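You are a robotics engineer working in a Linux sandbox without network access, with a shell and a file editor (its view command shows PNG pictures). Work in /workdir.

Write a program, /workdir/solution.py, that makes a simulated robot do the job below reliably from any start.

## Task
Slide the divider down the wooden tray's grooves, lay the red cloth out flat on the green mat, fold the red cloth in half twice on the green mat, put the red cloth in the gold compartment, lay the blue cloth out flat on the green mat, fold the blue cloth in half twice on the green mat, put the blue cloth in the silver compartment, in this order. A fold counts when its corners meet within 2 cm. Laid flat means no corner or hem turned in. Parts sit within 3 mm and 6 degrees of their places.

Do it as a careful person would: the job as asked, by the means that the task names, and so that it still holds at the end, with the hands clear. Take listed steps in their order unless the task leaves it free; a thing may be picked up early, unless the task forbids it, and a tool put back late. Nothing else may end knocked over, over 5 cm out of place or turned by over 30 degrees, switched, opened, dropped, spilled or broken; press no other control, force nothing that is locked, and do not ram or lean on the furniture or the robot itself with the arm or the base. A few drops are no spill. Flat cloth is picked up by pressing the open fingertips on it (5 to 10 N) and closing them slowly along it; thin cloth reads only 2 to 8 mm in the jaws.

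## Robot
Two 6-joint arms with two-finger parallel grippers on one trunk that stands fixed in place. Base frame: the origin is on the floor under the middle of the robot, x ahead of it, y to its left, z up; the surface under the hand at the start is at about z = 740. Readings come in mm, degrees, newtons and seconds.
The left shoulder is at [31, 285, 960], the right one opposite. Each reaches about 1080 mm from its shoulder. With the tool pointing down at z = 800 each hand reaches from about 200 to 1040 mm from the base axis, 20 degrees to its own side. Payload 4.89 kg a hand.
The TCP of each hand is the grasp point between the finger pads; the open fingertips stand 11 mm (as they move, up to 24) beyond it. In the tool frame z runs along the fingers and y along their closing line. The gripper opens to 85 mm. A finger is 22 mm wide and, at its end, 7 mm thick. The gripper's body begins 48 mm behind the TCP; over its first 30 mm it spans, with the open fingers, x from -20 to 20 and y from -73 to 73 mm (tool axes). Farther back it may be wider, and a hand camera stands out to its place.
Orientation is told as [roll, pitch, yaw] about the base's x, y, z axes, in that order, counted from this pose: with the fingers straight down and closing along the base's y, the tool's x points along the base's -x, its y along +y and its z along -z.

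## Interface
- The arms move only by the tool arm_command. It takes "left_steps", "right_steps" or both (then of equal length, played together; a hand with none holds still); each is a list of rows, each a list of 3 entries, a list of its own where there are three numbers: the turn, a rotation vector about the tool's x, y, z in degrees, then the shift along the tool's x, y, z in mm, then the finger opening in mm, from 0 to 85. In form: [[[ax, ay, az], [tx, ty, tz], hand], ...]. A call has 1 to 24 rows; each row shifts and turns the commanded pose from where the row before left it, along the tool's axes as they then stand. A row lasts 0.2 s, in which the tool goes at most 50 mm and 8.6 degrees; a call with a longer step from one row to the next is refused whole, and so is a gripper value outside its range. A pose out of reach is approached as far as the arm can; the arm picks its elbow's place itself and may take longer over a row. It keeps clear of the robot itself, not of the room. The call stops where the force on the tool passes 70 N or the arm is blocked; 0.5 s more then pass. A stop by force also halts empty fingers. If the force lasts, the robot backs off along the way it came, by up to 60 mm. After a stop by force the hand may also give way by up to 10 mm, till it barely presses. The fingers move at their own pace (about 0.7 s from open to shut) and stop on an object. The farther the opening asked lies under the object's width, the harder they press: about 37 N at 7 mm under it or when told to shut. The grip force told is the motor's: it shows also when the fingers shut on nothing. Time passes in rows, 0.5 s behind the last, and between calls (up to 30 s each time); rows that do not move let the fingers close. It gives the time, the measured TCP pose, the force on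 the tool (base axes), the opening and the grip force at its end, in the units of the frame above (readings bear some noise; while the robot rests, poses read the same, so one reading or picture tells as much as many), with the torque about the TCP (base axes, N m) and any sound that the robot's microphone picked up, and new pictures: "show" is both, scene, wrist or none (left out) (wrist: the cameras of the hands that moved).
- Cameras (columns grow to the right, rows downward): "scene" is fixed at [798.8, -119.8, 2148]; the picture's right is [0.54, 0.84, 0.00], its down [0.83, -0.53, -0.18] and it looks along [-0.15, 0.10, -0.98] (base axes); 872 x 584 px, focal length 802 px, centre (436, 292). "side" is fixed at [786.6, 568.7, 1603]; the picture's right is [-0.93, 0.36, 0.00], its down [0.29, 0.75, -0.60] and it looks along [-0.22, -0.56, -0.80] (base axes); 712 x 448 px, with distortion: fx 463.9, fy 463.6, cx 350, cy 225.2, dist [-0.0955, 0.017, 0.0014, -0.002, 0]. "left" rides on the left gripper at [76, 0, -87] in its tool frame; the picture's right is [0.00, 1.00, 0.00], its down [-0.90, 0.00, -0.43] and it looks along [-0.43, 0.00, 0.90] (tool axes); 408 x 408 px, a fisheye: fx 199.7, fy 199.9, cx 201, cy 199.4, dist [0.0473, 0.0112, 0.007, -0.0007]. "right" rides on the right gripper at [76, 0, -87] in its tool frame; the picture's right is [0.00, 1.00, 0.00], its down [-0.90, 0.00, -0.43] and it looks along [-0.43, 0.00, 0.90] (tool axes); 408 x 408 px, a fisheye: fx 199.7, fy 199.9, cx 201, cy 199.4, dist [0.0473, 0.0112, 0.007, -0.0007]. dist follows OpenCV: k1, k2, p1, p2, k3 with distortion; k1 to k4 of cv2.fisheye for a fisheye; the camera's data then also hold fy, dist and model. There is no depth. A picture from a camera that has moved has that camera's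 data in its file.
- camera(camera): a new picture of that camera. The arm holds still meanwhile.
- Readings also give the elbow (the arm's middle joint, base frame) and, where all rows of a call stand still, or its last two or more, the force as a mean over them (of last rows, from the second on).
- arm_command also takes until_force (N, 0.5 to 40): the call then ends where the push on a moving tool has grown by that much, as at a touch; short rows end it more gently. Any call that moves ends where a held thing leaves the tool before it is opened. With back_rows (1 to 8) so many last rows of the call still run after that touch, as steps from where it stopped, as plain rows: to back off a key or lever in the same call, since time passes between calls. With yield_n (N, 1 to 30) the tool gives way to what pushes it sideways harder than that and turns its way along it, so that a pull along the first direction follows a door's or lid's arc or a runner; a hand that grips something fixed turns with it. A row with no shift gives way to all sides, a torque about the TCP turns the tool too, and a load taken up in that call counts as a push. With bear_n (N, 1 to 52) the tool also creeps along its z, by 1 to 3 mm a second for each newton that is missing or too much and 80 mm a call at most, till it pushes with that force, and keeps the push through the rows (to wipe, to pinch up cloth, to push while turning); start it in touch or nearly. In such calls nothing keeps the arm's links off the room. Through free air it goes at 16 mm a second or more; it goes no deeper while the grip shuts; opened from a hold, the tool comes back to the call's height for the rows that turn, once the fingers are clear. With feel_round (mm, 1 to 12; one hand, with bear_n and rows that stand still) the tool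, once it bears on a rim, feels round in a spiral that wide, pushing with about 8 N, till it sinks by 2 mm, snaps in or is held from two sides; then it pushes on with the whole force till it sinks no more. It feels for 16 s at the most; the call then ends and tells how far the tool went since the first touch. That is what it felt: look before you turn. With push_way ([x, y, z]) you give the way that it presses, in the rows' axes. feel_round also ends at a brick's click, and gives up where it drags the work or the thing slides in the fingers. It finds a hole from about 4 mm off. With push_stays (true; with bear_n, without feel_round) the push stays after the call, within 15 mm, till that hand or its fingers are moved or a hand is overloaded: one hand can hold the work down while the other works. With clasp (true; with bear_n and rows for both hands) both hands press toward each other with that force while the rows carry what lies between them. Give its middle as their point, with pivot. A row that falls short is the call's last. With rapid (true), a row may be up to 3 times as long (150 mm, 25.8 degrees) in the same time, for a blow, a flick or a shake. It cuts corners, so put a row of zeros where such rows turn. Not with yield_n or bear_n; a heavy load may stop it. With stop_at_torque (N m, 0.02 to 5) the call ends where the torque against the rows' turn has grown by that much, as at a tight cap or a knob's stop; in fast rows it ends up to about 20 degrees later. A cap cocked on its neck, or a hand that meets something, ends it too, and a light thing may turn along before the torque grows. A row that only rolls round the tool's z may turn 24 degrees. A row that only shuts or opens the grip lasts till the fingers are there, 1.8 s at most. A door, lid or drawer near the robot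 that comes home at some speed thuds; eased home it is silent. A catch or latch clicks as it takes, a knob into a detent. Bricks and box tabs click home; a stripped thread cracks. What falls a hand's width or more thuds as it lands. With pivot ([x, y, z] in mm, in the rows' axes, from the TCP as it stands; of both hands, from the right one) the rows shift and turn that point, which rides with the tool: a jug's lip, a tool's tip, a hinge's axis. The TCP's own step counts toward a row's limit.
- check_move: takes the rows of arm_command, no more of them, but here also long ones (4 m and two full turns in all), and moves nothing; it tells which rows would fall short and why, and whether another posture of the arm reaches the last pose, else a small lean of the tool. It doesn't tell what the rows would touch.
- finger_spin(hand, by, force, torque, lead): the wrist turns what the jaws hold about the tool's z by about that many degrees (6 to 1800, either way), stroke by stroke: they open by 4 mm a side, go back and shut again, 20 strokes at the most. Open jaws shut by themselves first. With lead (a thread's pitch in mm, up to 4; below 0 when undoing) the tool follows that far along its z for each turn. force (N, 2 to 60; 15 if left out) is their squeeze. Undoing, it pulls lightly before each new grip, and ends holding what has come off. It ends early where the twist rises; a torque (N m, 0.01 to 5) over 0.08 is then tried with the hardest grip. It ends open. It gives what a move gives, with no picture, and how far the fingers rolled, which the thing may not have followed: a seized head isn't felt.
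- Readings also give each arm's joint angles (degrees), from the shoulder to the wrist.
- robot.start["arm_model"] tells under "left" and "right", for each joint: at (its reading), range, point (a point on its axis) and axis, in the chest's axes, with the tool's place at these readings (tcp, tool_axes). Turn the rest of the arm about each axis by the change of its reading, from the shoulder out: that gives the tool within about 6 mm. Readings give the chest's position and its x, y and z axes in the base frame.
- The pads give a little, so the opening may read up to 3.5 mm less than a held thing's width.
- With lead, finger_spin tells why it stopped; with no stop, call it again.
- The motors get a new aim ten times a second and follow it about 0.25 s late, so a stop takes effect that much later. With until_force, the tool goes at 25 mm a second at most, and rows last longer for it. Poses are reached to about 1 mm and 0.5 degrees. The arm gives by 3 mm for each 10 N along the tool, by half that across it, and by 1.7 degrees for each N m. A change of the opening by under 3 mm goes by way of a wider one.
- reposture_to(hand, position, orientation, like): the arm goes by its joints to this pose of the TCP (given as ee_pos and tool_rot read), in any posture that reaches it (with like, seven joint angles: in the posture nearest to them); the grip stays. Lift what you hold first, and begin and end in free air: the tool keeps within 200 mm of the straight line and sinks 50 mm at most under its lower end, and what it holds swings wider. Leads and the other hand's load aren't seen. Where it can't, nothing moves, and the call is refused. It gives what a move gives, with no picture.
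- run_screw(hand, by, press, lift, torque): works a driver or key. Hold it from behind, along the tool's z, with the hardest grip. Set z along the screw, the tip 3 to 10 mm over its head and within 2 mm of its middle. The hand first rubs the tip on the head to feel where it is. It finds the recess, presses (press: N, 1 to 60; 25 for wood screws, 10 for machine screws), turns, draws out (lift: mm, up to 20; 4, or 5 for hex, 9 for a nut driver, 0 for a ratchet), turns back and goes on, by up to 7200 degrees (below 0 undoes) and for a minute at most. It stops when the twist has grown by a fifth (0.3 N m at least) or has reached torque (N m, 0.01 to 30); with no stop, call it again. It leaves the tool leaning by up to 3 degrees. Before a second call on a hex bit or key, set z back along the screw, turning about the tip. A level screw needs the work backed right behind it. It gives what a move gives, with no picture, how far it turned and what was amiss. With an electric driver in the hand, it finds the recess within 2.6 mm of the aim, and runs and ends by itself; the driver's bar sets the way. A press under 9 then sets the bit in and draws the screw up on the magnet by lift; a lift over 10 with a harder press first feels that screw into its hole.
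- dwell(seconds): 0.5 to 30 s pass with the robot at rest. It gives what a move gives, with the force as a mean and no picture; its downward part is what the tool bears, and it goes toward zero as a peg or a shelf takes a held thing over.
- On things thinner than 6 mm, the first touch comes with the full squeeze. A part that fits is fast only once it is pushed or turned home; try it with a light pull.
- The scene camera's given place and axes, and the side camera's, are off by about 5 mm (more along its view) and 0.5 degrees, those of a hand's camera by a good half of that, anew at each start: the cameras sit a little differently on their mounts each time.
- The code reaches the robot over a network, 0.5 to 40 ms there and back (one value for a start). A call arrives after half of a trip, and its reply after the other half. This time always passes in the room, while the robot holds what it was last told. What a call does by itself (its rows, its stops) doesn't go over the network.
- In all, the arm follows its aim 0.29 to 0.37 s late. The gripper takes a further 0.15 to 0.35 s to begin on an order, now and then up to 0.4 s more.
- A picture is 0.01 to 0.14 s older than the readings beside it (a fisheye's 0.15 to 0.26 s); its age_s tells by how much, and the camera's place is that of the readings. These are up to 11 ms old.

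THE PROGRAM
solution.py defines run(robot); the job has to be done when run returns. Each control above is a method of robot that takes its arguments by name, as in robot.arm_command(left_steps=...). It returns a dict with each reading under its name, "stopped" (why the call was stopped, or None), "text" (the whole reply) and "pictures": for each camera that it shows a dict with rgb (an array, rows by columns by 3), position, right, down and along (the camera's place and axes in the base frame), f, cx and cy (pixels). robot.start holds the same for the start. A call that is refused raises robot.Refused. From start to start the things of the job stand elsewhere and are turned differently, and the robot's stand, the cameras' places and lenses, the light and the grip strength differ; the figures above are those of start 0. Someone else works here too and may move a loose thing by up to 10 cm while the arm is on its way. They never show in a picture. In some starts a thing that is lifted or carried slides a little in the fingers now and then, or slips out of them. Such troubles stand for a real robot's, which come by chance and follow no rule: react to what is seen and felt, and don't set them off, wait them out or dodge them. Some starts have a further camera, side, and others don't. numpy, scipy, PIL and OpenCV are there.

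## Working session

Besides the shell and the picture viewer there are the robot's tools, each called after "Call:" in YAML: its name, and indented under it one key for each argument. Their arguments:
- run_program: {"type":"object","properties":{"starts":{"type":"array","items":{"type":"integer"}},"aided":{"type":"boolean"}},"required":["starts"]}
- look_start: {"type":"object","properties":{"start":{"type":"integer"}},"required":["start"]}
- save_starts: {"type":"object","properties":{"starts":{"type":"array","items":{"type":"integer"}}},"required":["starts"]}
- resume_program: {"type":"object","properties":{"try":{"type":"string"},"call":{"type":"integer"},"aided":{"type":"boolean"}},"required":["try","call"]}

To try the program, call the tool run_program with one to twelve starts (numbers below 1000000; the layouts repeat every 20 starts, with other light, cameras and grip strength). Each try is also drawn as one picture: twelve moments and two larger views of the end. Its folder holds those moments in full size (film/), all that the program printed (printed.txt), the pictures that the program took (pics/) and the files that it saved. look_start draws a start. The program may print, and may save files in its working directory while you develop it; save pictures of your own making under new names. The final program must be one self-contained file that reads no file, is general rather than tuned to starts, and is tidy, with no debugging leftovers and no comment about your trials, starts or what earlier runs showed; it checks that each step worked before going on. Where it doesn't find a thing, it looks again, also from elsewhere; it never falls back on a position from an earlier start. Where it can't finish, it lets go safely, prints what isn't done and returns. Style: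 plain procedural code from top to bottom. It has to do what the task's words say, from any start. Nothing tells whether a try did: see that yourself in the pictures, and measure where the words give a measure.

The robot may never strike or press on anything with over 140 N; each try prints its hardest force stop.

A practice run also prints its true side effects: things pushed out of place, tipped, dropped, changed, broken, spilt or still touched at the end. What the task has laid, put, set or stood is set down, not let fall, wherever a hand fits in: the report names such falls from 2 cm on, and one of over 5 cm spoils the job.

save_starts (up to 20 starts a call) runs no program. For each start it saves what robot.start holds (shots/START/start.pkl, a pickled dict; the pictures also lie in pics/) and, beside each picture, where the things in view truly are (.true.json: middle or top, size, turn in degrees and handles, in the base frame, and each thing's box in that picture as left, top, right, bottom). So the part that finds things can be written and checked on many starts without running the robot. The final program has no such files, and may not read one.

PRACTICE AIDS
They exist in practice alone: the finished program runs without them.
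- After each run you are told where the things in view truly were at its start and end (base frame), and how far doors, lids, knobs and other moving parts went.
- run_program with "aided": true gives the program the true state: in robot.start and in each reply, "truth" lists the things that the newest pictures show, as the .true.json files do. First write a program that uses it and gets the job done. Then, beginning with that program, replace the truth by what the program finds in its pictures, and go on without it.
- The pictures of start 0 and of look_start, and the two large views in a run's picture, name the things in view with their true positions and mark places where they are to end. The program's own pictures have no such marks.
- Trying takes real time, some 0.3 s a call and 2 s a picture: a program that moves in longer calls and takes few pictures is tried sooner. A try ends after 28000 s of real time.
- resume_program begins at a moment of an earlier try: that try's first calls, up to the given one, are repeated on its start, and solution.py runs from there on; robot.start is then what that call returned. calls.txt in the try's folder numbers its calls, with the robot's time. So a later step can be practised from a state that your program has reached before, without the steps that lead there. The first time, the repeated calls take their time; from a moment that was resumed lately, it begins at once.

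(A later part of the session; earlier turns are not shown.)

Call:
run_program:
  starts: [24,25,26,27,28,29,30,31,32,33,34,35]
  aided: true

```text
start 24: the program ran to its end; ended at 957 s after 453 calls; force stops 0; side effects: none; picture: runs/027_start24/film.png
truly, at the start (base frame, mm): dark divider middle [835.0, 177.0, 767.0], turned -103.0 degrees; red cloth middle [553.0, -291.0, 758.0]; green mat top [614.0, 15.0, 741.0], turned -90.0 degrees; gold compartment top [527.0, 330.0, 745.0], turned -90.0 degrees; blue cloth middle [728.0, -291.0, 757.0]; silver compartment top [701.0, 330.0, 745.0], turned -90.0 degrees; wooden cloth tray middle [614.0, 330.0, 760.0], turned -90.0 degrees; slotted block middle [835.0, 177.0, 747.0], turned -103.0 degrees; white case middle [679.0, 490.0, 753.0], turned -85.0 degrees; scrap tray middle [649.0, -510.0, 751.0], turned -90.0 degrees; purple case middle [589.0, 495.0, 753.0], turned -97.0 degrees; clogged cartridge middle [534.0, -560.0, 763.0], turned -90.0 degrees; knurled filter nut middle [639.0, -660.0, 847.0], turned -90.0 degrees
truly, at the end (base frame, mm): dark divider middle [613.0, 334.0, 768.0], turned -90.0 degrees; red cloth middle [668.0, 65.0, 749.0]; green mat top [614.0, 15.0, 741.0], turned -90.0 degrees; gold compartment top [526.0, 334.0, 745.0], turned -90.0 degrees; blue cloth middle [728.0, -291.0, 757.0]; silver compartment top [700.0, 335.0, 745.0], turned -90.0 degrees; purple case middle [589.0, 495.0, 753.0], turned -97.0 degrees; clogged cartridge middle [534.0, -560.0, 763.0], turned -90.0 degrees; wooden cloth tray middle [613.0, 334.0, 760.0], turned -90.0 degrees; scrap tray middle [649.0, -510.0, 751.0], turned -90.0 degrees; white case middle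 [679.0, 490.0, 753.0], turned -85.0 degrees; mailer right front ear middle [506.0, 580.0, 741.0], turned to 0.0 degrees (shut 90.0, open 0.0); knurled filter nut middle [639.0, -660.0, 847.0], turned -90.0 degrees; mailer right side middle [582.0, 580.0, 741.0], turned to 0.0 degrees (shut 90.0, open 0.0); filter cover middle [639.0, -660.0, 802.0], turned -90.0 degrees; mailer right back ear middle [657.0, 580.0, 741.0], turned to 0.0 degrees (shut 90.0, open 0.0)
truly, parts that move: mailer right front ear turns from 90 (shut) to 0 (open) degrees: 0 at the start, 0 to 0 on the way, 0 at the end; mailer right side turns from 90 (shut) to 0 (open) degrees: 0 at the start, 0 to 0 on the way, 0 at the end; mailer right back ear turns from 90 (shut) to 0 (open) degrees: 0 at the start, 0 to 0 on the way, 0 at the end; mailer right lid wing turns from 90 (shut) to 0 (open) degrees: 0 at the start, 0 to 0 on the way, 0 at the end; mailer front wall turns from 90 (shut) to 0 (open) degrees: -0 at the start, -0 to -0 on the way, -0 at the end; mailer wall top turns from 90 (shut) to 0 (open) degrees: -0 at the start, -0 to -0 on the way, -0 at the end; mailer inner wall turns from 90 (shut) to 0 (open) degrees: -0 at the start, -0 to -0 on the way, -0 at the end
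Not done: folding the red cloth and putting it in the gold compartment
Not done: folding the blue cloth and putting it in the silver compartment

start 25: the program ran to its end; ended at 971 s after 526 calls; force stops 0; side effects: none; picture: runs/027_start25/film.png
truly, at the start (base frame, mm): dark divider middle [850.0, 134.0, 767.0], turned -117.0 degrees; red cloth middle [553.0, -291.0, 758.0]; green mat top [614.0, 15.0, 741.0], turned -90.0 degrees; gold compartment top [527.0, 330.0, 745.0], turned -90.0 degrees; blue cloth middle [728.0, -291.0, 757.0]; silver compartment top [701.0, 330.0, 745.0], turned -90.0 degrees; wooden cloth tray middle [614.0, 330.0, 760.0], turned -90.0 degrees; purple case middle [589.0, 495.0, 753.0], turned -97.0 degrees; slotted block middle [850.0, 134.0, 747.0], turned -117.0 degrees; white case middle [679.0, 490.0, 753.0], turned -85.0 degrees; scrap tray middle [649.0, -510.0, 751.0], turned -90.0 degrees
truly, at the end (base frame, mm): dark divider middle [613.0, 331.0, 768.0], turned -90.0 degrees; red cloth middle [546.0, 26.0, 745.0]; green mat top [614.0, 15.0, 741.0], turned -90.0 degrees; gold compartment top [526.0, 331.0, 745.0], turned -90.0 degrees; blue cloth middle [728.0, -291.0, 757.0]; silver compartment top [700.0, 331.0, 745.0], turned -90.0 degrees; purple case middle [589.0, 495.0, 753.0], turned -97.0 degrees; clogged cartridge middle [534.0, -560.0, 763.0], turned -90.0 degrees; wooden cloth tray middle [613.0, 331.0, 760.0], turned -90.0 degrees; scrap tray middle [649.0, -510.0, 751.0], turned -90.0 degrees; white case middle [679.0, 490.0, 753.0], turned -85.0 degrees; mailer right front ear middle [506.0, 580.0, 741.0], turned to 0.0 degrees (shut 90.0, open 0.0); knurled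 filter nut middle [639.0, -660.0, 847.0], turned -90.0 degrees; mailer right side middle [582.0, 580.0, 741.0], turned to 0.0 degrees (shut 90.0, open 0.0); filter cover middle [639.0, -660.0, 802.0], turned -90.0 degrees; mailer right back ear middle [657.0, 580.0, 741.0], turned to 0.0 degrees (shut 90.0, open 0.0)
truly, parts that move: mailer right front ear turns from 90 (shut) to 0 (open) degrees: 0 at the start, 0 to 0 on the way, 0 at the end; mailer right side turns from 90 (shut) to 0 (open) degrees: 0 at the start, 0 to 0 on the way, 0 at the end; mailer right back ear turns from 90 (shut) to 0 (open) degrees: 0 at the start, 0 to 0 on the way, 0 at the end; mailer right lid wing turns from 90 (shut) to 0 (open) degrees: 0 at the start, 0 to 0 on the way, 0 at the end; mailer front wall turns from 90 (shut) to 0 (open) degrees: -0 at the start, -0 to -0 on the way, -0 at the end; mailer wall top turns from 90 (shut) to 0 (open) degrees: -0 at the start, -0 to -0 on the way, -0 at the end; mailer inner wall turns from 90 (shut) to 0 (open) degrees: -0 at the start, -0 to -0 on the way, -0 at the end; mailer back wall turns from 90 (shut) to 0 (open) degrees: -0 at the start, -0 to -0 on the way, -0 at the end
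Not done: folding the red cloth and putting it in the gold compartment
Not done: folding the blue cloth and putting it in the silver compartment

start 26: the program ran to its end; ended at 974 s after 477 calls; force stops 0; side effects: none; picture: runs/027_start26/film.png
truly, at the start (base frame, mm): dark divider middle [836.0, -5.0, 767.0], turned -74.0 degrees; red cloth middle [553.0, -291.0, 758.0]; green mat top [614.0, 15.0, 741.0], turned -90.0 degrees; gold compartment top [527.0, 330.0, 745.0], turned -90.0 degrees; blue cloth middle [729.0, -291.0, 757.0]; silver compartment top [701.0, 330.0, 745.0], turned -90.0 degrees; wooden cloth tray middle [614.0, 330.0, 760.0], turned -90.0 degrees; scrap tray middle [649.0, -510.0, 751.0], turned -90.0 degrees; white case middle [679.0, 490.0, 753.0], turned -85.0 degrees; purple case middle [589.0, 495.0, 753.0], turned -97.0 degrees; clogged cartridge middle [534.0, -560.0, 763.0], turned -90.0 degrees; knurled filter nut middle [639.0, -660.0, 847.0], turned -90.0 degrees; filter cover middle [639.0, -660.0, 802.0], turned -90.0 degrees; mailer right back ear middle [657.0, 580.0, 741.0], turned to 0.0 degrees (shut 90.0, open 0.0); mailer right side middle [582.0, 580.0, 741.0], turned to 0.0 degrees (shut 90.0, open 0.0); slotted block middle [836.0, -5.0, 747.0], turned -74.0 degrees
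truly, at the end (base frame, mm): dark divider middle [613.0, 332.0, 768.0], turned -90.0 degrees; red cloth middle [569.0, 33.0, 745.0]; green mat top [614.0, 15.0, 741.0], turned -90.0 degrees; gold compartment top [526.0, 333.0, 745.0], turned -90.0 degrees; blue cloth middle [729.0, -291.0, 757.0]; silver compartment top [700.0, 333.0, 745.0], turned -90.0 degrees; purple case middle [589.0, 495.0, 753.0], turned -97.0 degrees; clogged cartridge middle [534.0, -560.0, 763.0], turned -90.0 degrees; wooden cloth tray middle [613.0, 333.0, 760.0], turned -90.0 degrees; scrap tray middle [649.0, -510.0, 751.0], turned -90.0 degrees; white case middle [679.0, 490.0, 753.0], turned -85.0 degrees; mailer right front ear middle [506.0, 580.0, 741.0], turned to 0.0 degrees (shut 90.0, open 0.0); knurled filter nut middle [639.0, -660.0, 847.0], turned -90.0 degrees; mailer right side middle [582.0, 580.0, 741.0], turned to 0.0 degrees (shut 90.0, open 0.0); filter cover middle [639.0, -660.0, 802.0], turned -90.0 degrees; mailer right back ear middle [657.0, 580.0, 741.0], turned to 0.0 degrees (shut 90.0, open 0.0)
truly, parts that move: mailer right back ear turns from 90 (shut) to 0 (open) degrees: 0 at the start, 0 to 0 on the way, 0 at the end; mailer right side turns from 90 (shut) to 0 (open) degrees: 0 at the start, 0 to 0 on the way, 0 at the end; mailer right front ear turns from 90 (shut) to 0 (open) degrees: 0 at the start, 0 to 0 on the way, 0 at the end; mailer right lid wing turns from 90 (shut) to 0 (open) degrees: 0 at the start, 0 to 0 on the way, 0 at the end; mailer front wall turns from 90 (shut) to 0 (open) degrees: -0 at the start, -0 to -0 on the way, -0 at the end; mailer wall top turns from 90 (shut) to 0 (open) degrees: -0 at the start, -0 to -0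 on the way, -0 at the end; mailer inner wall turns from 90 (shut) to 0 (open) degrees: -0 at the start, -0 to -0 on the way, -0 at the end
Not done: folding the red cloth and putting it in the gold compartment
Not done: folding the blue cloth and putting it in the silver compartment

start 27: the program ran to its end; ended at 656 s after 335 calls; force stops 0; side effects: none; picture: runs/027_start27/film.png
truly, at the start (base frame, mm): dark divider middle [860.0, 138.0, 767.0], turned -70.0 degrees; red cloth middle [553.0, -291.0, 758.0]; green mat top [614.0, 15.0, 741.0], turned -90.0 degrees; gold compartment top [527.0, 330.0, 745.0], turned -90.0 degrees; blue cloth middle [728.0, -291.0, 757.0]; silver compartment top [701.0, 330.0, 745.0], turned -90.0 degrees; mailer right front ear middle [506.0, 580.0, 741.0], turned to 0.0 degrees (shut 90.0, open 0.0); mailer inner wall middle [464.0, 695.0, 741.0], turned to -0.0 degrees (shut 90.0, open 0.0); mailer wall top middle [485.0, 695.0, 741.0], turned to -0.0 degrees (shut 90.0, open 0.0); mailer front wall middle [507.0, 695.0, 741.0], turned to -0.0 degrees (shut 90.0, open 0.0); mailer right side middle [582.0, 580.0, 741.0], turned to 0.0 degrees (shut 90.0, open 0.0); purple case middle [589.0, 495.0, 753.0], turned -97.0 degrees; mailer middle [582.0, 695.0, 741.0], turned -90.0 degrees; mailer left front ear middle [506.0, 810.0, 741.0], turned to 0.0 degrees (shut 90.0, open 0.0); mailer right back ear middle [657.0, 580.0, 741.0], turned to 0.0 degrees (shut 90.0, open 0.0); mailer back wall middle [658.0, 695.0, 741.0], turned to -0.0 degrees (shut 90.0, open 0.0)
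truly, at the end (base frame, mm): dark divider middle [613.0, 334.0, 768.0], turned -90.0 degrees; red cloth middle [531.0, 340.0, 752.0]; green mat top [614.0, 15.0, 741.0], turned -90.0 degrees; gold compartment top [526.0, 335.0, 745.0], turned -90.0 degrees; blue cloth middle [704.0, 339.0, 752.0]; silver compartment top [700.0, 335.0, 745.0], turned -90.0 degrees; purple case middle [589.0, 495.0, 753.0], turned -97.0 degrees; clogged cartridge middle [534.0, -560.0, 763.0], turned -90.0 degrees; wooden cloth tray middle [613.0, 335.0, 760.0], turned -90.0 degrees; scrap tray middle [649.0, -510.0, 751.0], turned -90.0 degrees; white case middle [679.0, 490.0, 753.0], turned -85.0 degrees; mailer right front ear middle [506.0, 580.0, 741.0], turned to 0.0 degrees (shut 90.0, open 0.0); knurled filter nut middle [639.0, -660.0, 847.0], turned -90.0 degrees; mailer right side middle [582.0, 580.0, 741.0], turned to 0.0 degrees (shut 90.0, open 0.0); filter cover middle [639.0, -660.0, 802.0], turned -90.0 degrees; mailer right back ear middle [657.0, 580.0, 741.0], turned to 0.0 degrees (shut 90.0, open 0.0)
truly, parts that move: mailer right front ear turns from 90 (shut) to 0 (open) degrees: 0 at the start, 0 to 0 on the way, 0 at the end; mailer inner wall turns from 90 (shut) to 0 (open) degrees: -0 at the start, -0 to -0 on the way, -0 at the end; mailer wall top turns from 90 (shut) to 0 (open) degrees: -0 at the start, -0 to -0 on the way, -0 at the end; mailer front wall turns from 90 (shut) to 0 (open) degrees: -0 at the start, -0 to -0 on the way, -0 at the end; mailer right side turns from 90 (shut) to 0 (open) degrees: 0 at the start, 0 to 0 on the way, 0 at the end; mailer left front ear turns from 90 (shut) to 0 (open) degrees: 0 at the start, 0 to 0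 on the way, 0 at the end; mailer right back ear turns from 90 (shut) to 0 (open) degrees: 0 at the start, 0 to 0 on the way, 0 at the end; mailer back wall turns from 90 (shut) to 0 (open) degrees: -0 at the start, -0 to -0 on the way, -0 at the end

start 28: the program ran to its end; ended at 998 s after 503 calls; force stops 0; side effects: none; picture: runs/027_start28/film.png
truly, at the start (base frame, mm): dark divider middle [862.0, 191.0, 767.0], turned -64.0 degrees; red cloth middle [553.0, -291.0, 758.0]; green mat top [614.0, 15.0, 741.0], turned -90.0 degrees; gold compartment top [527.0, 330.0, 745.0], turned -90.0 degrees; blue cloth middle [728.0, -291.0, 757.0]; silver compartment top [701.0, 330.0, 745.0], turned -90.0 degrees; mailer right front ear middle [506.0, 580.0, 741.0], turned to 0.0 degrees (shut 90.0, open 0.0); mailer inner wall middle [464.0, 695.0, 741.0], turned to -0.0 degrees (shut 90.0, open 0.0); mailer wall top middle [485.0, 695.0, 741.0], turned to -0.0 degrees (shut 90.0, open 0.0); mailer front wall middle [507.0, 695.0, 741.0], turned to -0.0 degrees (shut 90.0, open 0.0); mailer right side middle [582.0, 580.0, 741.0], turned to 0.0 degrees (shut 90.0, open 0.0); purple case middle [589.0, 495.0, 753.0], turned -97.0 degrees; mailer middle [582.0, 695.0, 741.0], turned -90.0 degrees; mailer left front ear middle [506.0, 810.0, 741.0], turned to 0.0 degrees (shut 90.0, open 0.0); mailer right back ear middle [657.0, 580.0, 741.0], turned to 0.0 degrees (shut 90.0, open 0.0); scrap tray middle [649.0, -510.0, 751.0], turned -90.0 degrees
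truly, at the end (base frame, mm): dark divider middle [614.0, 332.0, 768.0], turned -90.0 degrees; red cloth middle [537.0, 334.0, 750.0]; green mat top [614.0, 15.0, 741.0], turned -90.0 degrees; gold compartment top [526.0, 332.0, 745.0], turned -90.0 degrees; blue cloth middle [707.0, 341.0, 749.0]; silver compartment top [700.0, 333.0, 745.0], turned -90.0 degrees; purple case middle [589.0, 495.0, 753.0], turned -97.0 degrees; clogged cartridge middle [534.0, -560.0, 763.0], turned -90.0 degrees; wooden cloth tray middle [613.0, 333.0, 760.0], turned -90.0 degrees; scrap tray middle [649.0, -510.0, 751.0], turned -90.0 degrees; white case middle [679.0, 490.0, 753.0], turned -85.0 degrees; mailer right front ear middle [506.0, 580.0, 741.0], turned to 0.0 degrees (shut 90.0, open 0.0); knurled filter nut middle [639.0, -660.0, 847.0], turned -90.0 degrees; mailer right side middle [582.0, 580.0, 741.0], turned to 0.0 degrees (shut 90.0, open 0.0); filter cover middle [639.0, -660.0, 802.0], turned -90.0 degrees; mailer right back ear middle [657.0, 580.0, 741.0], turned to 0.0 degrees (shut 90.0, open 0.0)
truly, parts that move: mailer right front ear turns from 90 (shut) to 0 (open) degrees: 0 at the start, 0 to 0 on the way, 0 at the end; mailer inner wall turns from 90 (shut) to 0 (open) degrees: -0 at the start, -0 to -0 on the way, -0 at the end; mailer wall top turns from 90 (shut) to 0 (open) degrees: -0 at the start, -0 to -0 on the way, -0 at the end; mailer front wall turns from 90 (shut) to 0 (open) degrees: -0 at the start, -0 to -0 on the way, -0 at the end; mailer right side turns from 90 (shut) to 0 (open) degrees: 0 at the start, 0 to 0 on the way, 0 at the end; mailer left front ear turns from 90 (shut) to 0 (open) degrees: 0 at the start, 0 to 0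 on the way, 0 at the end; mailer right back ear turns from 90 (shut) to 0 (open) degrees: 0 at the start, 0 to 0 on the way, 0 at the end; mailer right lid wing turns from 90 (shut) to 0 (open) degrees: 0 at the start, 0 to 0 on the way, 0 at the end

start 29: the program ran to its end; ended at 976 s after 481 calls; force stops 0; side effects: none; picture: runs/027_start29/film.png
truly, at the start (base frame, mm): dark divider middle [843.0, 95.0, 767.0], turned -98.0 degrees; red cloth middle [553.0, -291.0, 758.0]; green mat top [614.0, 15.0, 741.0], turned -90.0 degrees; gold compartment top [527.0, 330.0, 745.0], turned -90.0 degrees; blue cloth middle [728.0, -291.0, 757.0]; silver compartment top [701.0, 330.0, 745.0], turned -90.0 degrees; knurled filter nut middle [639.0, -660.0, 847.0], turned -90.0 degrees; scrap tray middle [649.0, -510.0, 751.0], turned -90.0 degrees; wooden cloth tray middle [614.0, 330.0, 760.0], turned -90.0 degrees; filter cover middle [639.0, -660.0, 802.0], turned -90.0 degrees; clogged cartridge middle [534.0, -560.0, 763.0], turned -90.0 degrees; slotted block middle [843.0, 95.0, 747.0], turned -98.0 degrees; filter leaflet middle [948.0, -660.0, 873.0], turned -90.0 degrees; purple case middle [589.0, 495.0, 753.0], turned -97.0 degrees
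truly, at the end (base frame, mm): dark divider middle [613.0, 331.0, 768.0], turned -90.0 degrees; red cloth middle [588.0, 26.0, 763.0]; green mat top [614.0, 15.0, 741.0], turned -90.0 degrees; gold compartment top [526.0, 332.0, 745.0], turned -90.0 degrees; blue cloth middle [728.0, -291.0, 757.0]; silver compartment top [700.0, 331.0, 745.0], turned -90.0 degrees; purple case middle [589.0, 495.0, 753.0], turned -97.0 degrees; clogged cartridge middle [534.0, -560.0, 763.0], turned -90.0 degrees; wooden cloth tray middle [613.0, 331.0, 760.0], turned -90.0 degrees; scrap tray middle [649.0, -510.0, 751.0], turned -90.0 degrees; white case middle [679.0, 490.0, 753.0], turned -85.0 degrees; mailer right front ear middle [506.0, 580.0, 741.0], turned to 0.0 degrees (shut 90.0, open 0.0); knurled filter nut middle [639.0, -660.0, 847.0], turned -90.0 degrees; mailer right side middle [582.0, 580.0, 741.0], turned to 0.0 degrees (shut 90.0, open 0.0); filter cover middle [639.0, -660.0, 802.0], turned -90.0 degrees; mailer right back ear middle [657.0, 580.0, 741.0], turned to 0.0 degrees (shut 90.0, open 0.0)
truly, parts that move: mailer right front ear turns from 90 (shut) to 0 (open) degrees: 0 at the start, 0 to 0 on the way, 0 at the end; mailer right side turns from 90 (shut) to 0 (open) degrees: 0 at the start, 0 to 0 on the way, 0 at the end; mailer right back ear turns from 90 (shut) to 0 (open) degrees: 0 at the start, 0 to 0 on the way, 0 at the end; mailer right lid wing turns from 90 (shut) to 0 (open) degrees: 0 at the start, 0 to 0 on the way, 0 at the end; mailer front wall turns from 90 (shut) to 0 (open) degrees: -0 at the start, -0 to -0 on the way, -0 at the end; mailer wall top turns from 90 (shut) to 0 (open) degrees: -0 at the start, -0 to -0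 on the way, -0 at the end; mailer inner wall turns from 90 (shut) to 0 (open) degrees: -0 at the start, -0 to -0 on the way, -0 at the end
Not done: folding the red cloth and putting it in the gold compartment
Not done: folding the blue cloth and putting it in the silver compartment

start 30: the program ran to its end; ended at 965 s after 449 calls; force stops 0; side effects: none; picture: runs/027_start30/film.png
truly, at the start (base frame, mm): dark divider middle [855.0, 76.0, 767.0], turned -104.0 degrees; red cloth middle [553.0, -291.0, 758.0]; green mat top [614.0, 15.0, 741.0], turned -90.0 degrees; gold compartment top [527.0, 330.0, 745.0], turned -90.0 degrees; blue cloth middle [729.0, -291.0, 757.0]; silver compartment top [701.0, 330.0, 745.0], turned -90.0 degrees; wooden cloth tray middle [614.0, 330.0, 760.0], turned -90.0 degrees; scrap tray middle [649.0, -510.0, 751.0], turned -90.0 degrees; knurled filter nut middle [639.0, -660.0, 847.0], turned -90.0 degrees; clogged cartridge middle [534.0, -560.0, 763.0], turned -90.0 degrees; filter cover middle [639.0, -660.0, 802.0], turned -90.0 degrees; slotted block middle [855.0, 76.0, 747.0], turned -104.0 degrees; purple case middle [589.0, 495.0, 753.0], turned -97.0 degrees
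truly, at the end (base frame, mm): dark divider middle [612.0, 331.0, 768.0], turned -90.0 degrees; red cloth middle [628.0, 10.0, 744.0]; green mat top [614.0, 15.0, 741.0], turned -90.0 degrees; gold compartment top [525.0, 332.0, 745.0], turned -90.0 degrees; blue cloth middle [729.0, -291.0, 757.0]; silver compartment top [699.0, 332.0, 745.0], turned -90.0 degrees; purple case middle [589.0, 495.0, 753.0], turned -97.0 degrees; clogged cartridge middle [534.0, -560.0, 763.0], turned -90.0 degrees; wooden cloth tray middle [612.0, 332.0, 760.0], turned -90.0 degrees; scrap tray middle [649.0, -510.0, 751.0], turned -90.0 degrees; white case middle [679.0, 490.0, 753.0], turned -85.0 degrees; mailer right front ear middle [506.0, 580.0, 741.0], turned to 0.0 degrees (shut 90.0, open 0.0); knurled filter nut middle [639.0, -660.0, 847.0], turned -90.0 degrees; mailer right side middle [582.0, 580.0, 741.0], turned to 0.0 degrees (shut 90.0, open 0.0); filter cover middle [639.0, -660.0, 802.0], turned -90.0 degrees; mailer right back ear middle [657.0, 580.0, 741.0], turned to 0.0 degrees (shut 90.0, open 0.0)
truly, parts that move: mailer right front ear turns from 90 (shut) to 0 (open) degrees: 0 at the start, 0 to 0 on the way, 0 at the end; mailer right side turns from 90 (shut) to 0 (open) degrees: 0 at the start, 0 to 0 on the way, 0 at the end; mailer right back ear turns from 90 (shut) to 0 (open) degrees: 0 at the start, 0 to 0 on the way, 0 at the end; mailer right lid wing turns from 90 (shut) to 0 (open) degrees: 0 at the start, 0 to 0 on the way, 0 at the end; mailer front wall turns from 90 (shut) to 0 (open) degrees: -0 at the start, -0 to -0 on the way, -0 at the end; mailer wall top turns from 90 (shut) to 0 (open) degrees: -0 at the start, -0 to -0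 on the way, -0 at the end; mailer inner wall turns from 90 (shut) to 0 (open) degrees: -0 at the start, -0 to -0 on the way, -0 at the end
Not done: folding the red cloth and putting it in the gold compartment
Not done: folding the blue cloth and putting it in the silver compartment

start 31: the program ran to its end; ended at 976 s after 488 calls; force stops 0; side effects: none; picture: runs/027_start31/film.png
truly, at the start (base frame, mm): dark divider middle [827.0, 27.0, 767.0], turned -85.0 degrees; red cloth middle [553.0, -291.0, 758.0]; green mat top [614.0, 15.0, 741.0], turned -90.0 degrees; gold compartment top [527.0, 330.0, 745.0], turned -90.0 degrees; blue cloth middle [729.0, -291.0, 757.0]; silver compartment top [701.0, 330.0, 745.0], turned -90.0 degrees; scrap tray middle [649.0, -510.0, 751.0], turned -90.0 degrees; clogged cartridge middle [534.0, -560.0, 763.0], turned -90.0 degrees; wooden cloth tray middle [614.0, 330.0, 760.0], turned -90.0 degrees; knurled filter nut middle [639.0, -660.0, 847.0], turned -90.0 degrees; filter cover middle [639.0, -660.0, 802.0], turned -90.0 degrees; purple case middle [589.0, 495.0, 753.0], turned -97.0 degrees; white case middle [679.0, 490.0, 753.0], turned -85.0 degrees
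truly, at the end (base frame, mm): dark divider middle [614.0, 335.0, 768.0], turned -90.0 degrees; red cloth middle [536.0, 333.0, 751.0]; green mat top [614.0, 15.0, 741.0], turned -90.0 degrees; gold compartment top [527.0, 334.0, 745.0], turned -90.0 degrees; blue cloth middle [610.0, 75.0, 752.0]; silver compartment top [701.0, 335.0, 745.0], turned -90.0 degrees; purple case middle [589.0, 495.0, 753.0], turned -97.0 degrees; clogged cartridge middle [534.0, -560.0, 763.0], turned -90.0 degrees; wooden cloth tray middle [614.0, 335.0, 760.0], turned -90.0 degrees; scrap tray middle [649.0, -510.0, 751.0], turned -90.0 degrees; white case middle [679.0, 490.0, 753.0], turned -85.0 degrees; knurled filter nut middle [639.0, -660.0, 847.0], turned -90.0 degrees; mailer right front ear middle [506.0, 580.0, 741.0], turned to 0.0 degrees (shut 90.0, open 0.0); mailer right side middle [582.0, 580.0, 741.0], turned to 0.0 degrees (shut 90.0, open 0.0); filter cover middle [639.0, -660.0, 802.0], turned -90.0 degrees; mailer right back ear middle [657.0, 580.0, 741.0], turned to 0.0 degrees (shut 90.0, open 0.0)
truly, parts that move: mailer right front ear turns from 90 (shut) to 0 (open) degrees: 0 at the start, 0 to 0 on the way, 0 at the end; mailer right side turns from 90 (shut) to 0 (open) degrees: 0 at the start, 0 to 0 on the way, 0 at the end; mailer right back ear turns from 90 (shut) to 0 (open) degrees: 0 at the start, 0 to 0 on the way, 0 at the end; mailer right lid wing turns from 90 (shut) to 0 (open) degrees: 0 at the start, 0 to 0 on the way, 0 at the end; mailer front wall turns from 90 (shut) to 0 (open) degrees: -0 at the start, -0 to -0 on the way, -0 at the end; mailer wall top turns from 90 (shut) to 0 (open) degrees: -0 at the start, -0 to -0 on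 the way, -0 at the end; mailer inner wall turns from 90 (shut) to 0 (open) degrees: -0 at the start, -0 to -0 on the way, -0 at the end; mailer back wall turns from 90 (shut) to 0 (open) degrees: -0 at the start, -0 to -0 on the way, -0 at the end
Not done: folding the blue cloth and putting it in the silver compartment

start 32: the program ran to its end; ended at 1027 s after 511 calls; force stops 0; side effects: none; picture: runs/027_start32/film.png
truly, at the start (base frame, mm): dark divider middle [817.0, 48.0, 767.0], turned -89.0 degrees; red cloth middle [553.0, -291.0, 758.0]; green mat top [614.0, 15.0, 741.0], turned -90.0 degrees; gold compartment top [527.0, 330.0, 745.0], turned -90.0 degrees; blue cloth middle [729.0, -291.0, 757.0]; silver compartment top [701.0, 330.0, 745.0], turned -90.0 degrees; scrap tray middle [649.0, -510.0, 751.0], turned -90.0 degrees; wooden cloth tray middle [614.0, 330.0, 760.0], turned -90.0 degrees; knurled filter nut middle [639.0, -660.0, 847.0], turned -90.0 degrees; clogged cartridge middle [534.0, -560.0, 763.0], turned -90.0 degrees; slotted block middle [817.0, 48.0, 747.0], turned -89.0 degrees; filter cover middle [639.0, -660.0, 802.0], turned -90.0 degrees; filter leaflet middle [948.0, -660.0, 873.0], turned -90.0 degrees; white case middle [679.0, 490.0, 753.0], turned -85.0 degrees; purple case middle [589.0, 495.0, 753.0], turned -97.0 degrees
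truly, at the end (base frame, mm): dark divider middle [615.0, 333.0, 768.0], turned -90.0 degrees; red cloth middle [533.0, 322.0, 757.0]; green mat top [614.0, 15.0, 741.0], turned -90.0 degrees; gold compartment top [528.0, 333.0, 745.0], turned -90.0 degrees; blue cloth middle [729.0, -291.0, 757.0]; silver compartment top [702.0, 333.0, 745.0], turned -90.0 degrees; purple case middle [589.0, 495.0, 753.0], turned -97.0 degrees; clogged cartridge middle [534.0, -560.0, 763.0], turned -90.0 degrees; wooden cloth tray middle [615.0, 333.0, 760.0], turned -90.0 degrees; scrap tray middle [649.0, -510.0, 751.0], turned -90.0 degrees; white case middle [679.0, 490.0, 753.0], turned -85.0 degrees; mailer right front ear middle [506.0, 580.0, 741.0], turned to 0.0 degrees (shut 90.0, open 0.0); knurled filter nut middle [639.0, -660.0, 847.0], turned -90.0 degrees; mailer right side middle [582.0, 580.0, 741.0], turned to 0.0 degrees (shut 90.0, open 0.0); filter cover middle [639.0, -660.0, 802.0], turned -90.0 degrees; mailer right back ear middle [657.0, 580.0, 741.0], turned to 0.0 degrees (shut 90.0, open 0.0)
truly, parts that move: mailer right front ear turns from 90 (shut) to 0 (open) degrees: 0 at the start, 0 to 0 on the way, 0 at the end; mailer right side turns from 90 (shut) to 0 (open) degrees: 0 at the start, 0 to 0 on the way, 0 at the end; mailer right back ear turns from 90 (shut) to 0 (open) degrees: 0 at the start, 0 to 0 on the way, 0 at the end; mailer right lid wing turns from 90 (shut) to 0 (open) degrees: 0 at the start, 0 to 0 on the way, 0 at the end; mailer front wall turns from 90 (shut) to 0 (open) degrees: -0 at the start, -0 to -0 on the way, -0 at the end; mailer wall top turns from 90 (shut) to 0 (open) degrees: -0 at the start, -0 to -0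 on the way, -0 at the end; mailer inner wall turns from 90 (shut) to 0 (open) degrees: -0 at the start, -0 to -0 on the way, -0 at the end; mailer back wall turns from 90 (shut) to 0 (open) degrees: -0 at the start, -0 to -0 on the way, -0 at the end
Not done: folding the red cloth and putting it in the gold compartment
Not done: folding the blue cloth and putting it in the silver compartment

start 33: the program ran to its end; ended at 580 s after 284 calls; force stops 0; side effects: none; picture: runs/027_start33/film.png
truly, at the start (base frame, mm): dark divider middle [841.0, 27.0, 767.0], turned -107.0 degrees; red cloth middle [553.0, -291.0, 758.0]; green mat top [614.0, 15.0, 741.0], turned -90.0 degrees; gold compartment top [527.0, 330.0, 745.0], turned -90.0 degrees; blue cloth middle [729.0, -291.0, 757.0]; silver compartment top [701.0, 330.0, 745.0], turned -90.0 degrees; scrap tray middle [649.0, -510.0, 751.0], turned -90.0 degrees; clogged cartridge middle [534.0, -560.0, 763.0], turned -90.0 degrees; wooden cloth tray middle [614.0, 330.0, 760.0], turned -90.0 degrees; knurled filter nut middle [639.0, -660.0, 847.0], turned -90.0 degrees; filter cover middle [639.0, -660.0, 802.0], turned -90.0 degrees; purple case middle [589.0, 495.0, 753.0], turned -97.0 degrees; white case middle [679.0, 490.0, 753.0], turned -85.0 degrees
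truly, at the end (base frame, mm): dark divider middle [613.0, 333.0, 768.0], turned -90.0 degrees; red cloth middle [535.0, 335.0, 752.0]; green mat top [614.0, 15.0, 741.0], turned -90.0 degrees; gold compartment top [527.0, 333.0, 745.0], turned -90.0 degrees; blue cloth middle [704.0, 331.0, 752.0]; silver compartment top [701.0, 332.0, 745.0], turned -90.0 degrees; purple case middle [589.0, 495.0, 753.0], turned -97.0 degrees; clogged cartridge middle [534.0, -560.0, 763.0], turned -90.0 degrees; wooden cloth tray middle [614.0, 333.0, 760.0], turned -90.0 degrees; scrap tray middle [649.0, -510.0, 751.0], turned -90.0 degrees; white case middle [679.0, 490.0, 753.0], turned -85.0 degrees; mailer right front ear middle [506.0, 580.0, 741.0], turned to 0.0 degrees (shut 90.0, open 0.0); knurled filter nut middle [639.0, -660.0, 847.0], turned -90.0 degrees; mailer right side middle [582.0, 580.0, 741.0], turned to 0.0 degrees (shut 90.0, open 0.0); filter cover middle [639.0, -660.0, 802.0], turned -90.0 degrees; mailer right back ear middle [657.0, 580.0, 741.0], turned to 0.0 degrees (shut 90.0, open 0.0)
truly, parts that move: mailer right front ear turns from 90 (shut) to 0 (open) degrees: 0 at the start, 0 to 0 on the way, 0 at the end; mailer right side turns from 90 (shut) to 0 (open) degrees: 0 at the start, 0 to 0 on the way, 0 at the end; mailer right back ear turns from 90 (shut) to 0 (open) degrees: 0 at the start, 0 to 0 on the way, 0 at the end; mailer right lid wing turns from 90 (shut) to 0 (open) degrees: 0 at the start, 0 to 0 on the way, 0 at the end; mailer front wall turns from 90 (shut) to 0 (open) degrees: -0 at the start, -0 to -0 on the way, -0 at the end; mailer wall top turns from 90 (shut) to 0 (open) degrees: -0 at the start, -0 to -0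 on the way, -0 at the end; mailer inner wall turns from 90 (shut) to 0 (open) degrees: -0 at the start, -0 to -0 on the way, -0 at the end; mailer back wall turns from 90 (shut) to 0 (open) degrees: -0 at the start, -0 to -0 on the way, -0 at the end

start 34: the program ran to its end; ended at 975 s after 502 calls; force stops 0; side effects: none; picture: runs/027_start34/film.png
truly, at the start (base frame, mm): dark divider middle [829.0, 81.0, 767.0], turned -96.0 degrees; red cloth middle [553.0, -291.0, 758.0]; green mat top [614.0, 15.0, 741.0], turned -90.0 degrees; gold compartment top [527.0, 330.0, 745.0], turned -90.0 degrees; blue cloth middle [728.0, -291.0, 757.0]; silver compartment top [701.0, 330.0, 745.0], turned -90.0 degrees; wooden cloth tray middle [614.0, 330.0, 760.0], turned -90.0 degrees; slotted block middle [829.0, 81.0, 747.0], turned -96.0 degrees; scrap tray middle [649.0, -510.0, 751.0], turned -90.0 degrees; clogged cartridge middle [534.0, -560.0, 763.0], turned -90.0 degrees; white case middle [679.0, 490.0, 753.0], turned -85.0 degrees; knurled filter nut middle [639.0, -660.0, 847.0], turned -90.0 degrees; purple case middle [589.0, 495.0, 753.0], turned -97.0 degrees; filter cover middle [639.0, -660.0, 802.0], turned -90.0 degrees
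truly, at the end (base frame, mm): dark divider middle [613.0, 332.0, 768.0], turned -90.0 degrees; red cloth middle [532.0, 340.0, 754.0]; green mat top [614.0, 15.0, 741.0], turned -90.0 degrees; gold compartment top [526.0, 333.0, 745.0], turned -90.0 degrees; blue cloth middle [682.0, 8.0, 744.0]; silver compartment top [700.0, 332.0, 745.0], turned -90.0 degrees; purple case middle [589.0, 495.0, 753.0], turned -97.0 degrees; clogged cartridge middle [534.0, -560.0, 763.0], turned -90.0 degrees; wooden cloth tray middle [613.0, 333.0, 760.0], turned -90.0 degrees; white case middle [679.0, 490.0, 753.0], turned -85.0 degrees; scrap tray middle [649.0, -510.0, 751.0], turned -90.0 degrees; mailer right front ear middle [506.0, 580.0, 741.0], turned to 0.0 degrees (shut 90.0, open 0.0); mailer right side middle [582.0, 580.0, 741.0], turned to 0.0 degrees (shut 90.0, open 0.0); knurled filter nut middle [639.0, -660.0, 847.0], turned -90.0 degrees; filter cover middle [639.0, -660.0, 802.0], turned -90.0 degrees; mailer right back ear middle [657.0, 580.0, 741.0], turned to 0.0 degrees (shut 90.0, open 0.0)
truly, parts that move: mailer right front ear turns from 90 (shut) to 0 (open) degrees: 0 at the start, 0 to 0 on the way, 0 at the end; mailer right side turns from 90 (shut) to 0 (open) degrees: 0 at the start, 0 to 0 on the way, 0 at the end; mailer right back ear turns from 90 (shut) to 0 (open) degrees: 0 at the start, 0 to 0 on the way, 0 at the end; mailer right lid wing turns from 90 (shut) to 0 (open) degrees: 0 at the start, 0 to 0 on the way, 0 at the end; mailer front wall turns from 90 (shut) to 0 (open) degrees: -0 at the start, -0 to -0 on the way, -0 at the end; mailer wall top turns from 90 (shut) to 0 (open) degrees: -0 at the start, -0 to -0 on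 the way, -0 at the end; mailer inner wall turns from 90 (shut) to 0 (open) degrees: -0 at the start, -0 to -0 on the way, -0 at the end
Not done: folding the blue cloth and putting it in the silver compartment

start 35: the program ran to its end; ended at 961 s after 481 calls; force stops 0; side effects: none; picture: runs/027_start35/film.png
truly, at the start (base frame, mm): dark divider middle [865.0, 153.0, 767.0], turned -61.0 degrees; red cloth middle [553.0, -291.0, 758.0]; green mat top [614.0, 15.0, 741.0], turned -90.0 degrees; gold compartment top [527.0, 330.0, 745.0], turned -90.0 degrees; blue cloth middle [729.0, -291.0, 757.0]; silver compartment top [701.0, 330.0, 745.0], turned -90.0 degrees; wooden cloth tray middle [614.0, 330.0, 760.0], turned -90.0 degrees; scrap tray middle [649.0, -510.0, 751.0], turned -90.0 degrees; knurled filter nut middle [639.0, -660.0, 847.0], turned -90.0 degrees; clogged cartridge middle [534.0, -560.0, 763.0], turned -90.0 degrees; purple case middle [589.0, 495.0, 753.0], turned -97.0 degrees; filter cover middle [639.0, -660.0, 802.0], turned -90.0 degrees
truly, at the end (base frame, mm): dark divider middle [613.0, 331.0, 768.0], turned 90.0 degrees; red cloth middle [622.0, 38.0, 744.0]; green mat top [614.0, 15.0, 741.0], turned -90.0 degrees; gold compartment top [526.0, 331.0, 745.0], turned -90.0 degrees; blue cloth middle [729.0, -291.0, 757.0]; silver compartment top [700.0, 332.0, 745.0], turned -90.0 degrees; purple case middle [589.0, 495.0, 753.0], turned -97.0 degrees; clogged cartridge middle [534.0, -560.0, 763.0], turned -90.0 degrees; wooden cloth tray middle [613.0, 332.0, 760.0], turned -90.0 degrees; scrap tray middle [649.0, -510.0, 751.0], turned -90.0 degrees; white case middle [679.0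, 490.0, 753.0], turned -85.0 degrees; mailer right front ear middle [506.0, 580.0, 741.0], turned to 0.0 degrees (shut 90.0, open 0.0); knurled filter nut middle [639.0, -660.0, 847.0], turned -90.0 degrees; mailer right side middle [582.0, 580.0, 741.0], turned to 0.0 degrees (shut 90.0, open 0.0); filter cover middle [639.0, -660.0, 802.0], turned -90.0 degrees; mailer right back ear middle [657.0, 580.0, 741.0], turned to 0.0 degrees (shut 90.0, open 0.0)
truly, parts that move: mailer right front ear turns from 90 (shut) to 0 (open) degrees: 0 at the start, 0 to 0 on the way, 0 at the end; mailer right side turns from 90 (shut) to 0 (open) degrees: 0 at the start, 0 to 0 on the way, 0 at the end; mailer right back ear turns from 90 (shut) to 0 (open) degrees: 0 at the start, 0 to 0 on the way, 0 at the end; mailer right lid wing turns from 90 (shut) to 0 (open) degrees: 0 at the start, 0 to 0 on the way, 0 at the end; mailer front wall turns from 90 (shut) to 0 (open) degrees: -0 at the start, -0 to -0 on the way, -0 at the end; mailer wall top turns from 90 (shut) to 0 (open) degrees: -0 at the start, -0 to -0 on the way, -0 at the end; mailer inner wall turns from 90 (shut) to 0 (open) degrees: -0 at the start, -0 to -0 on the way, -0 at the end
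Not done: folding the red cloth and putting it in the gold compartment
Not done: folding the blue cloth and putting it in the silver compartment
```

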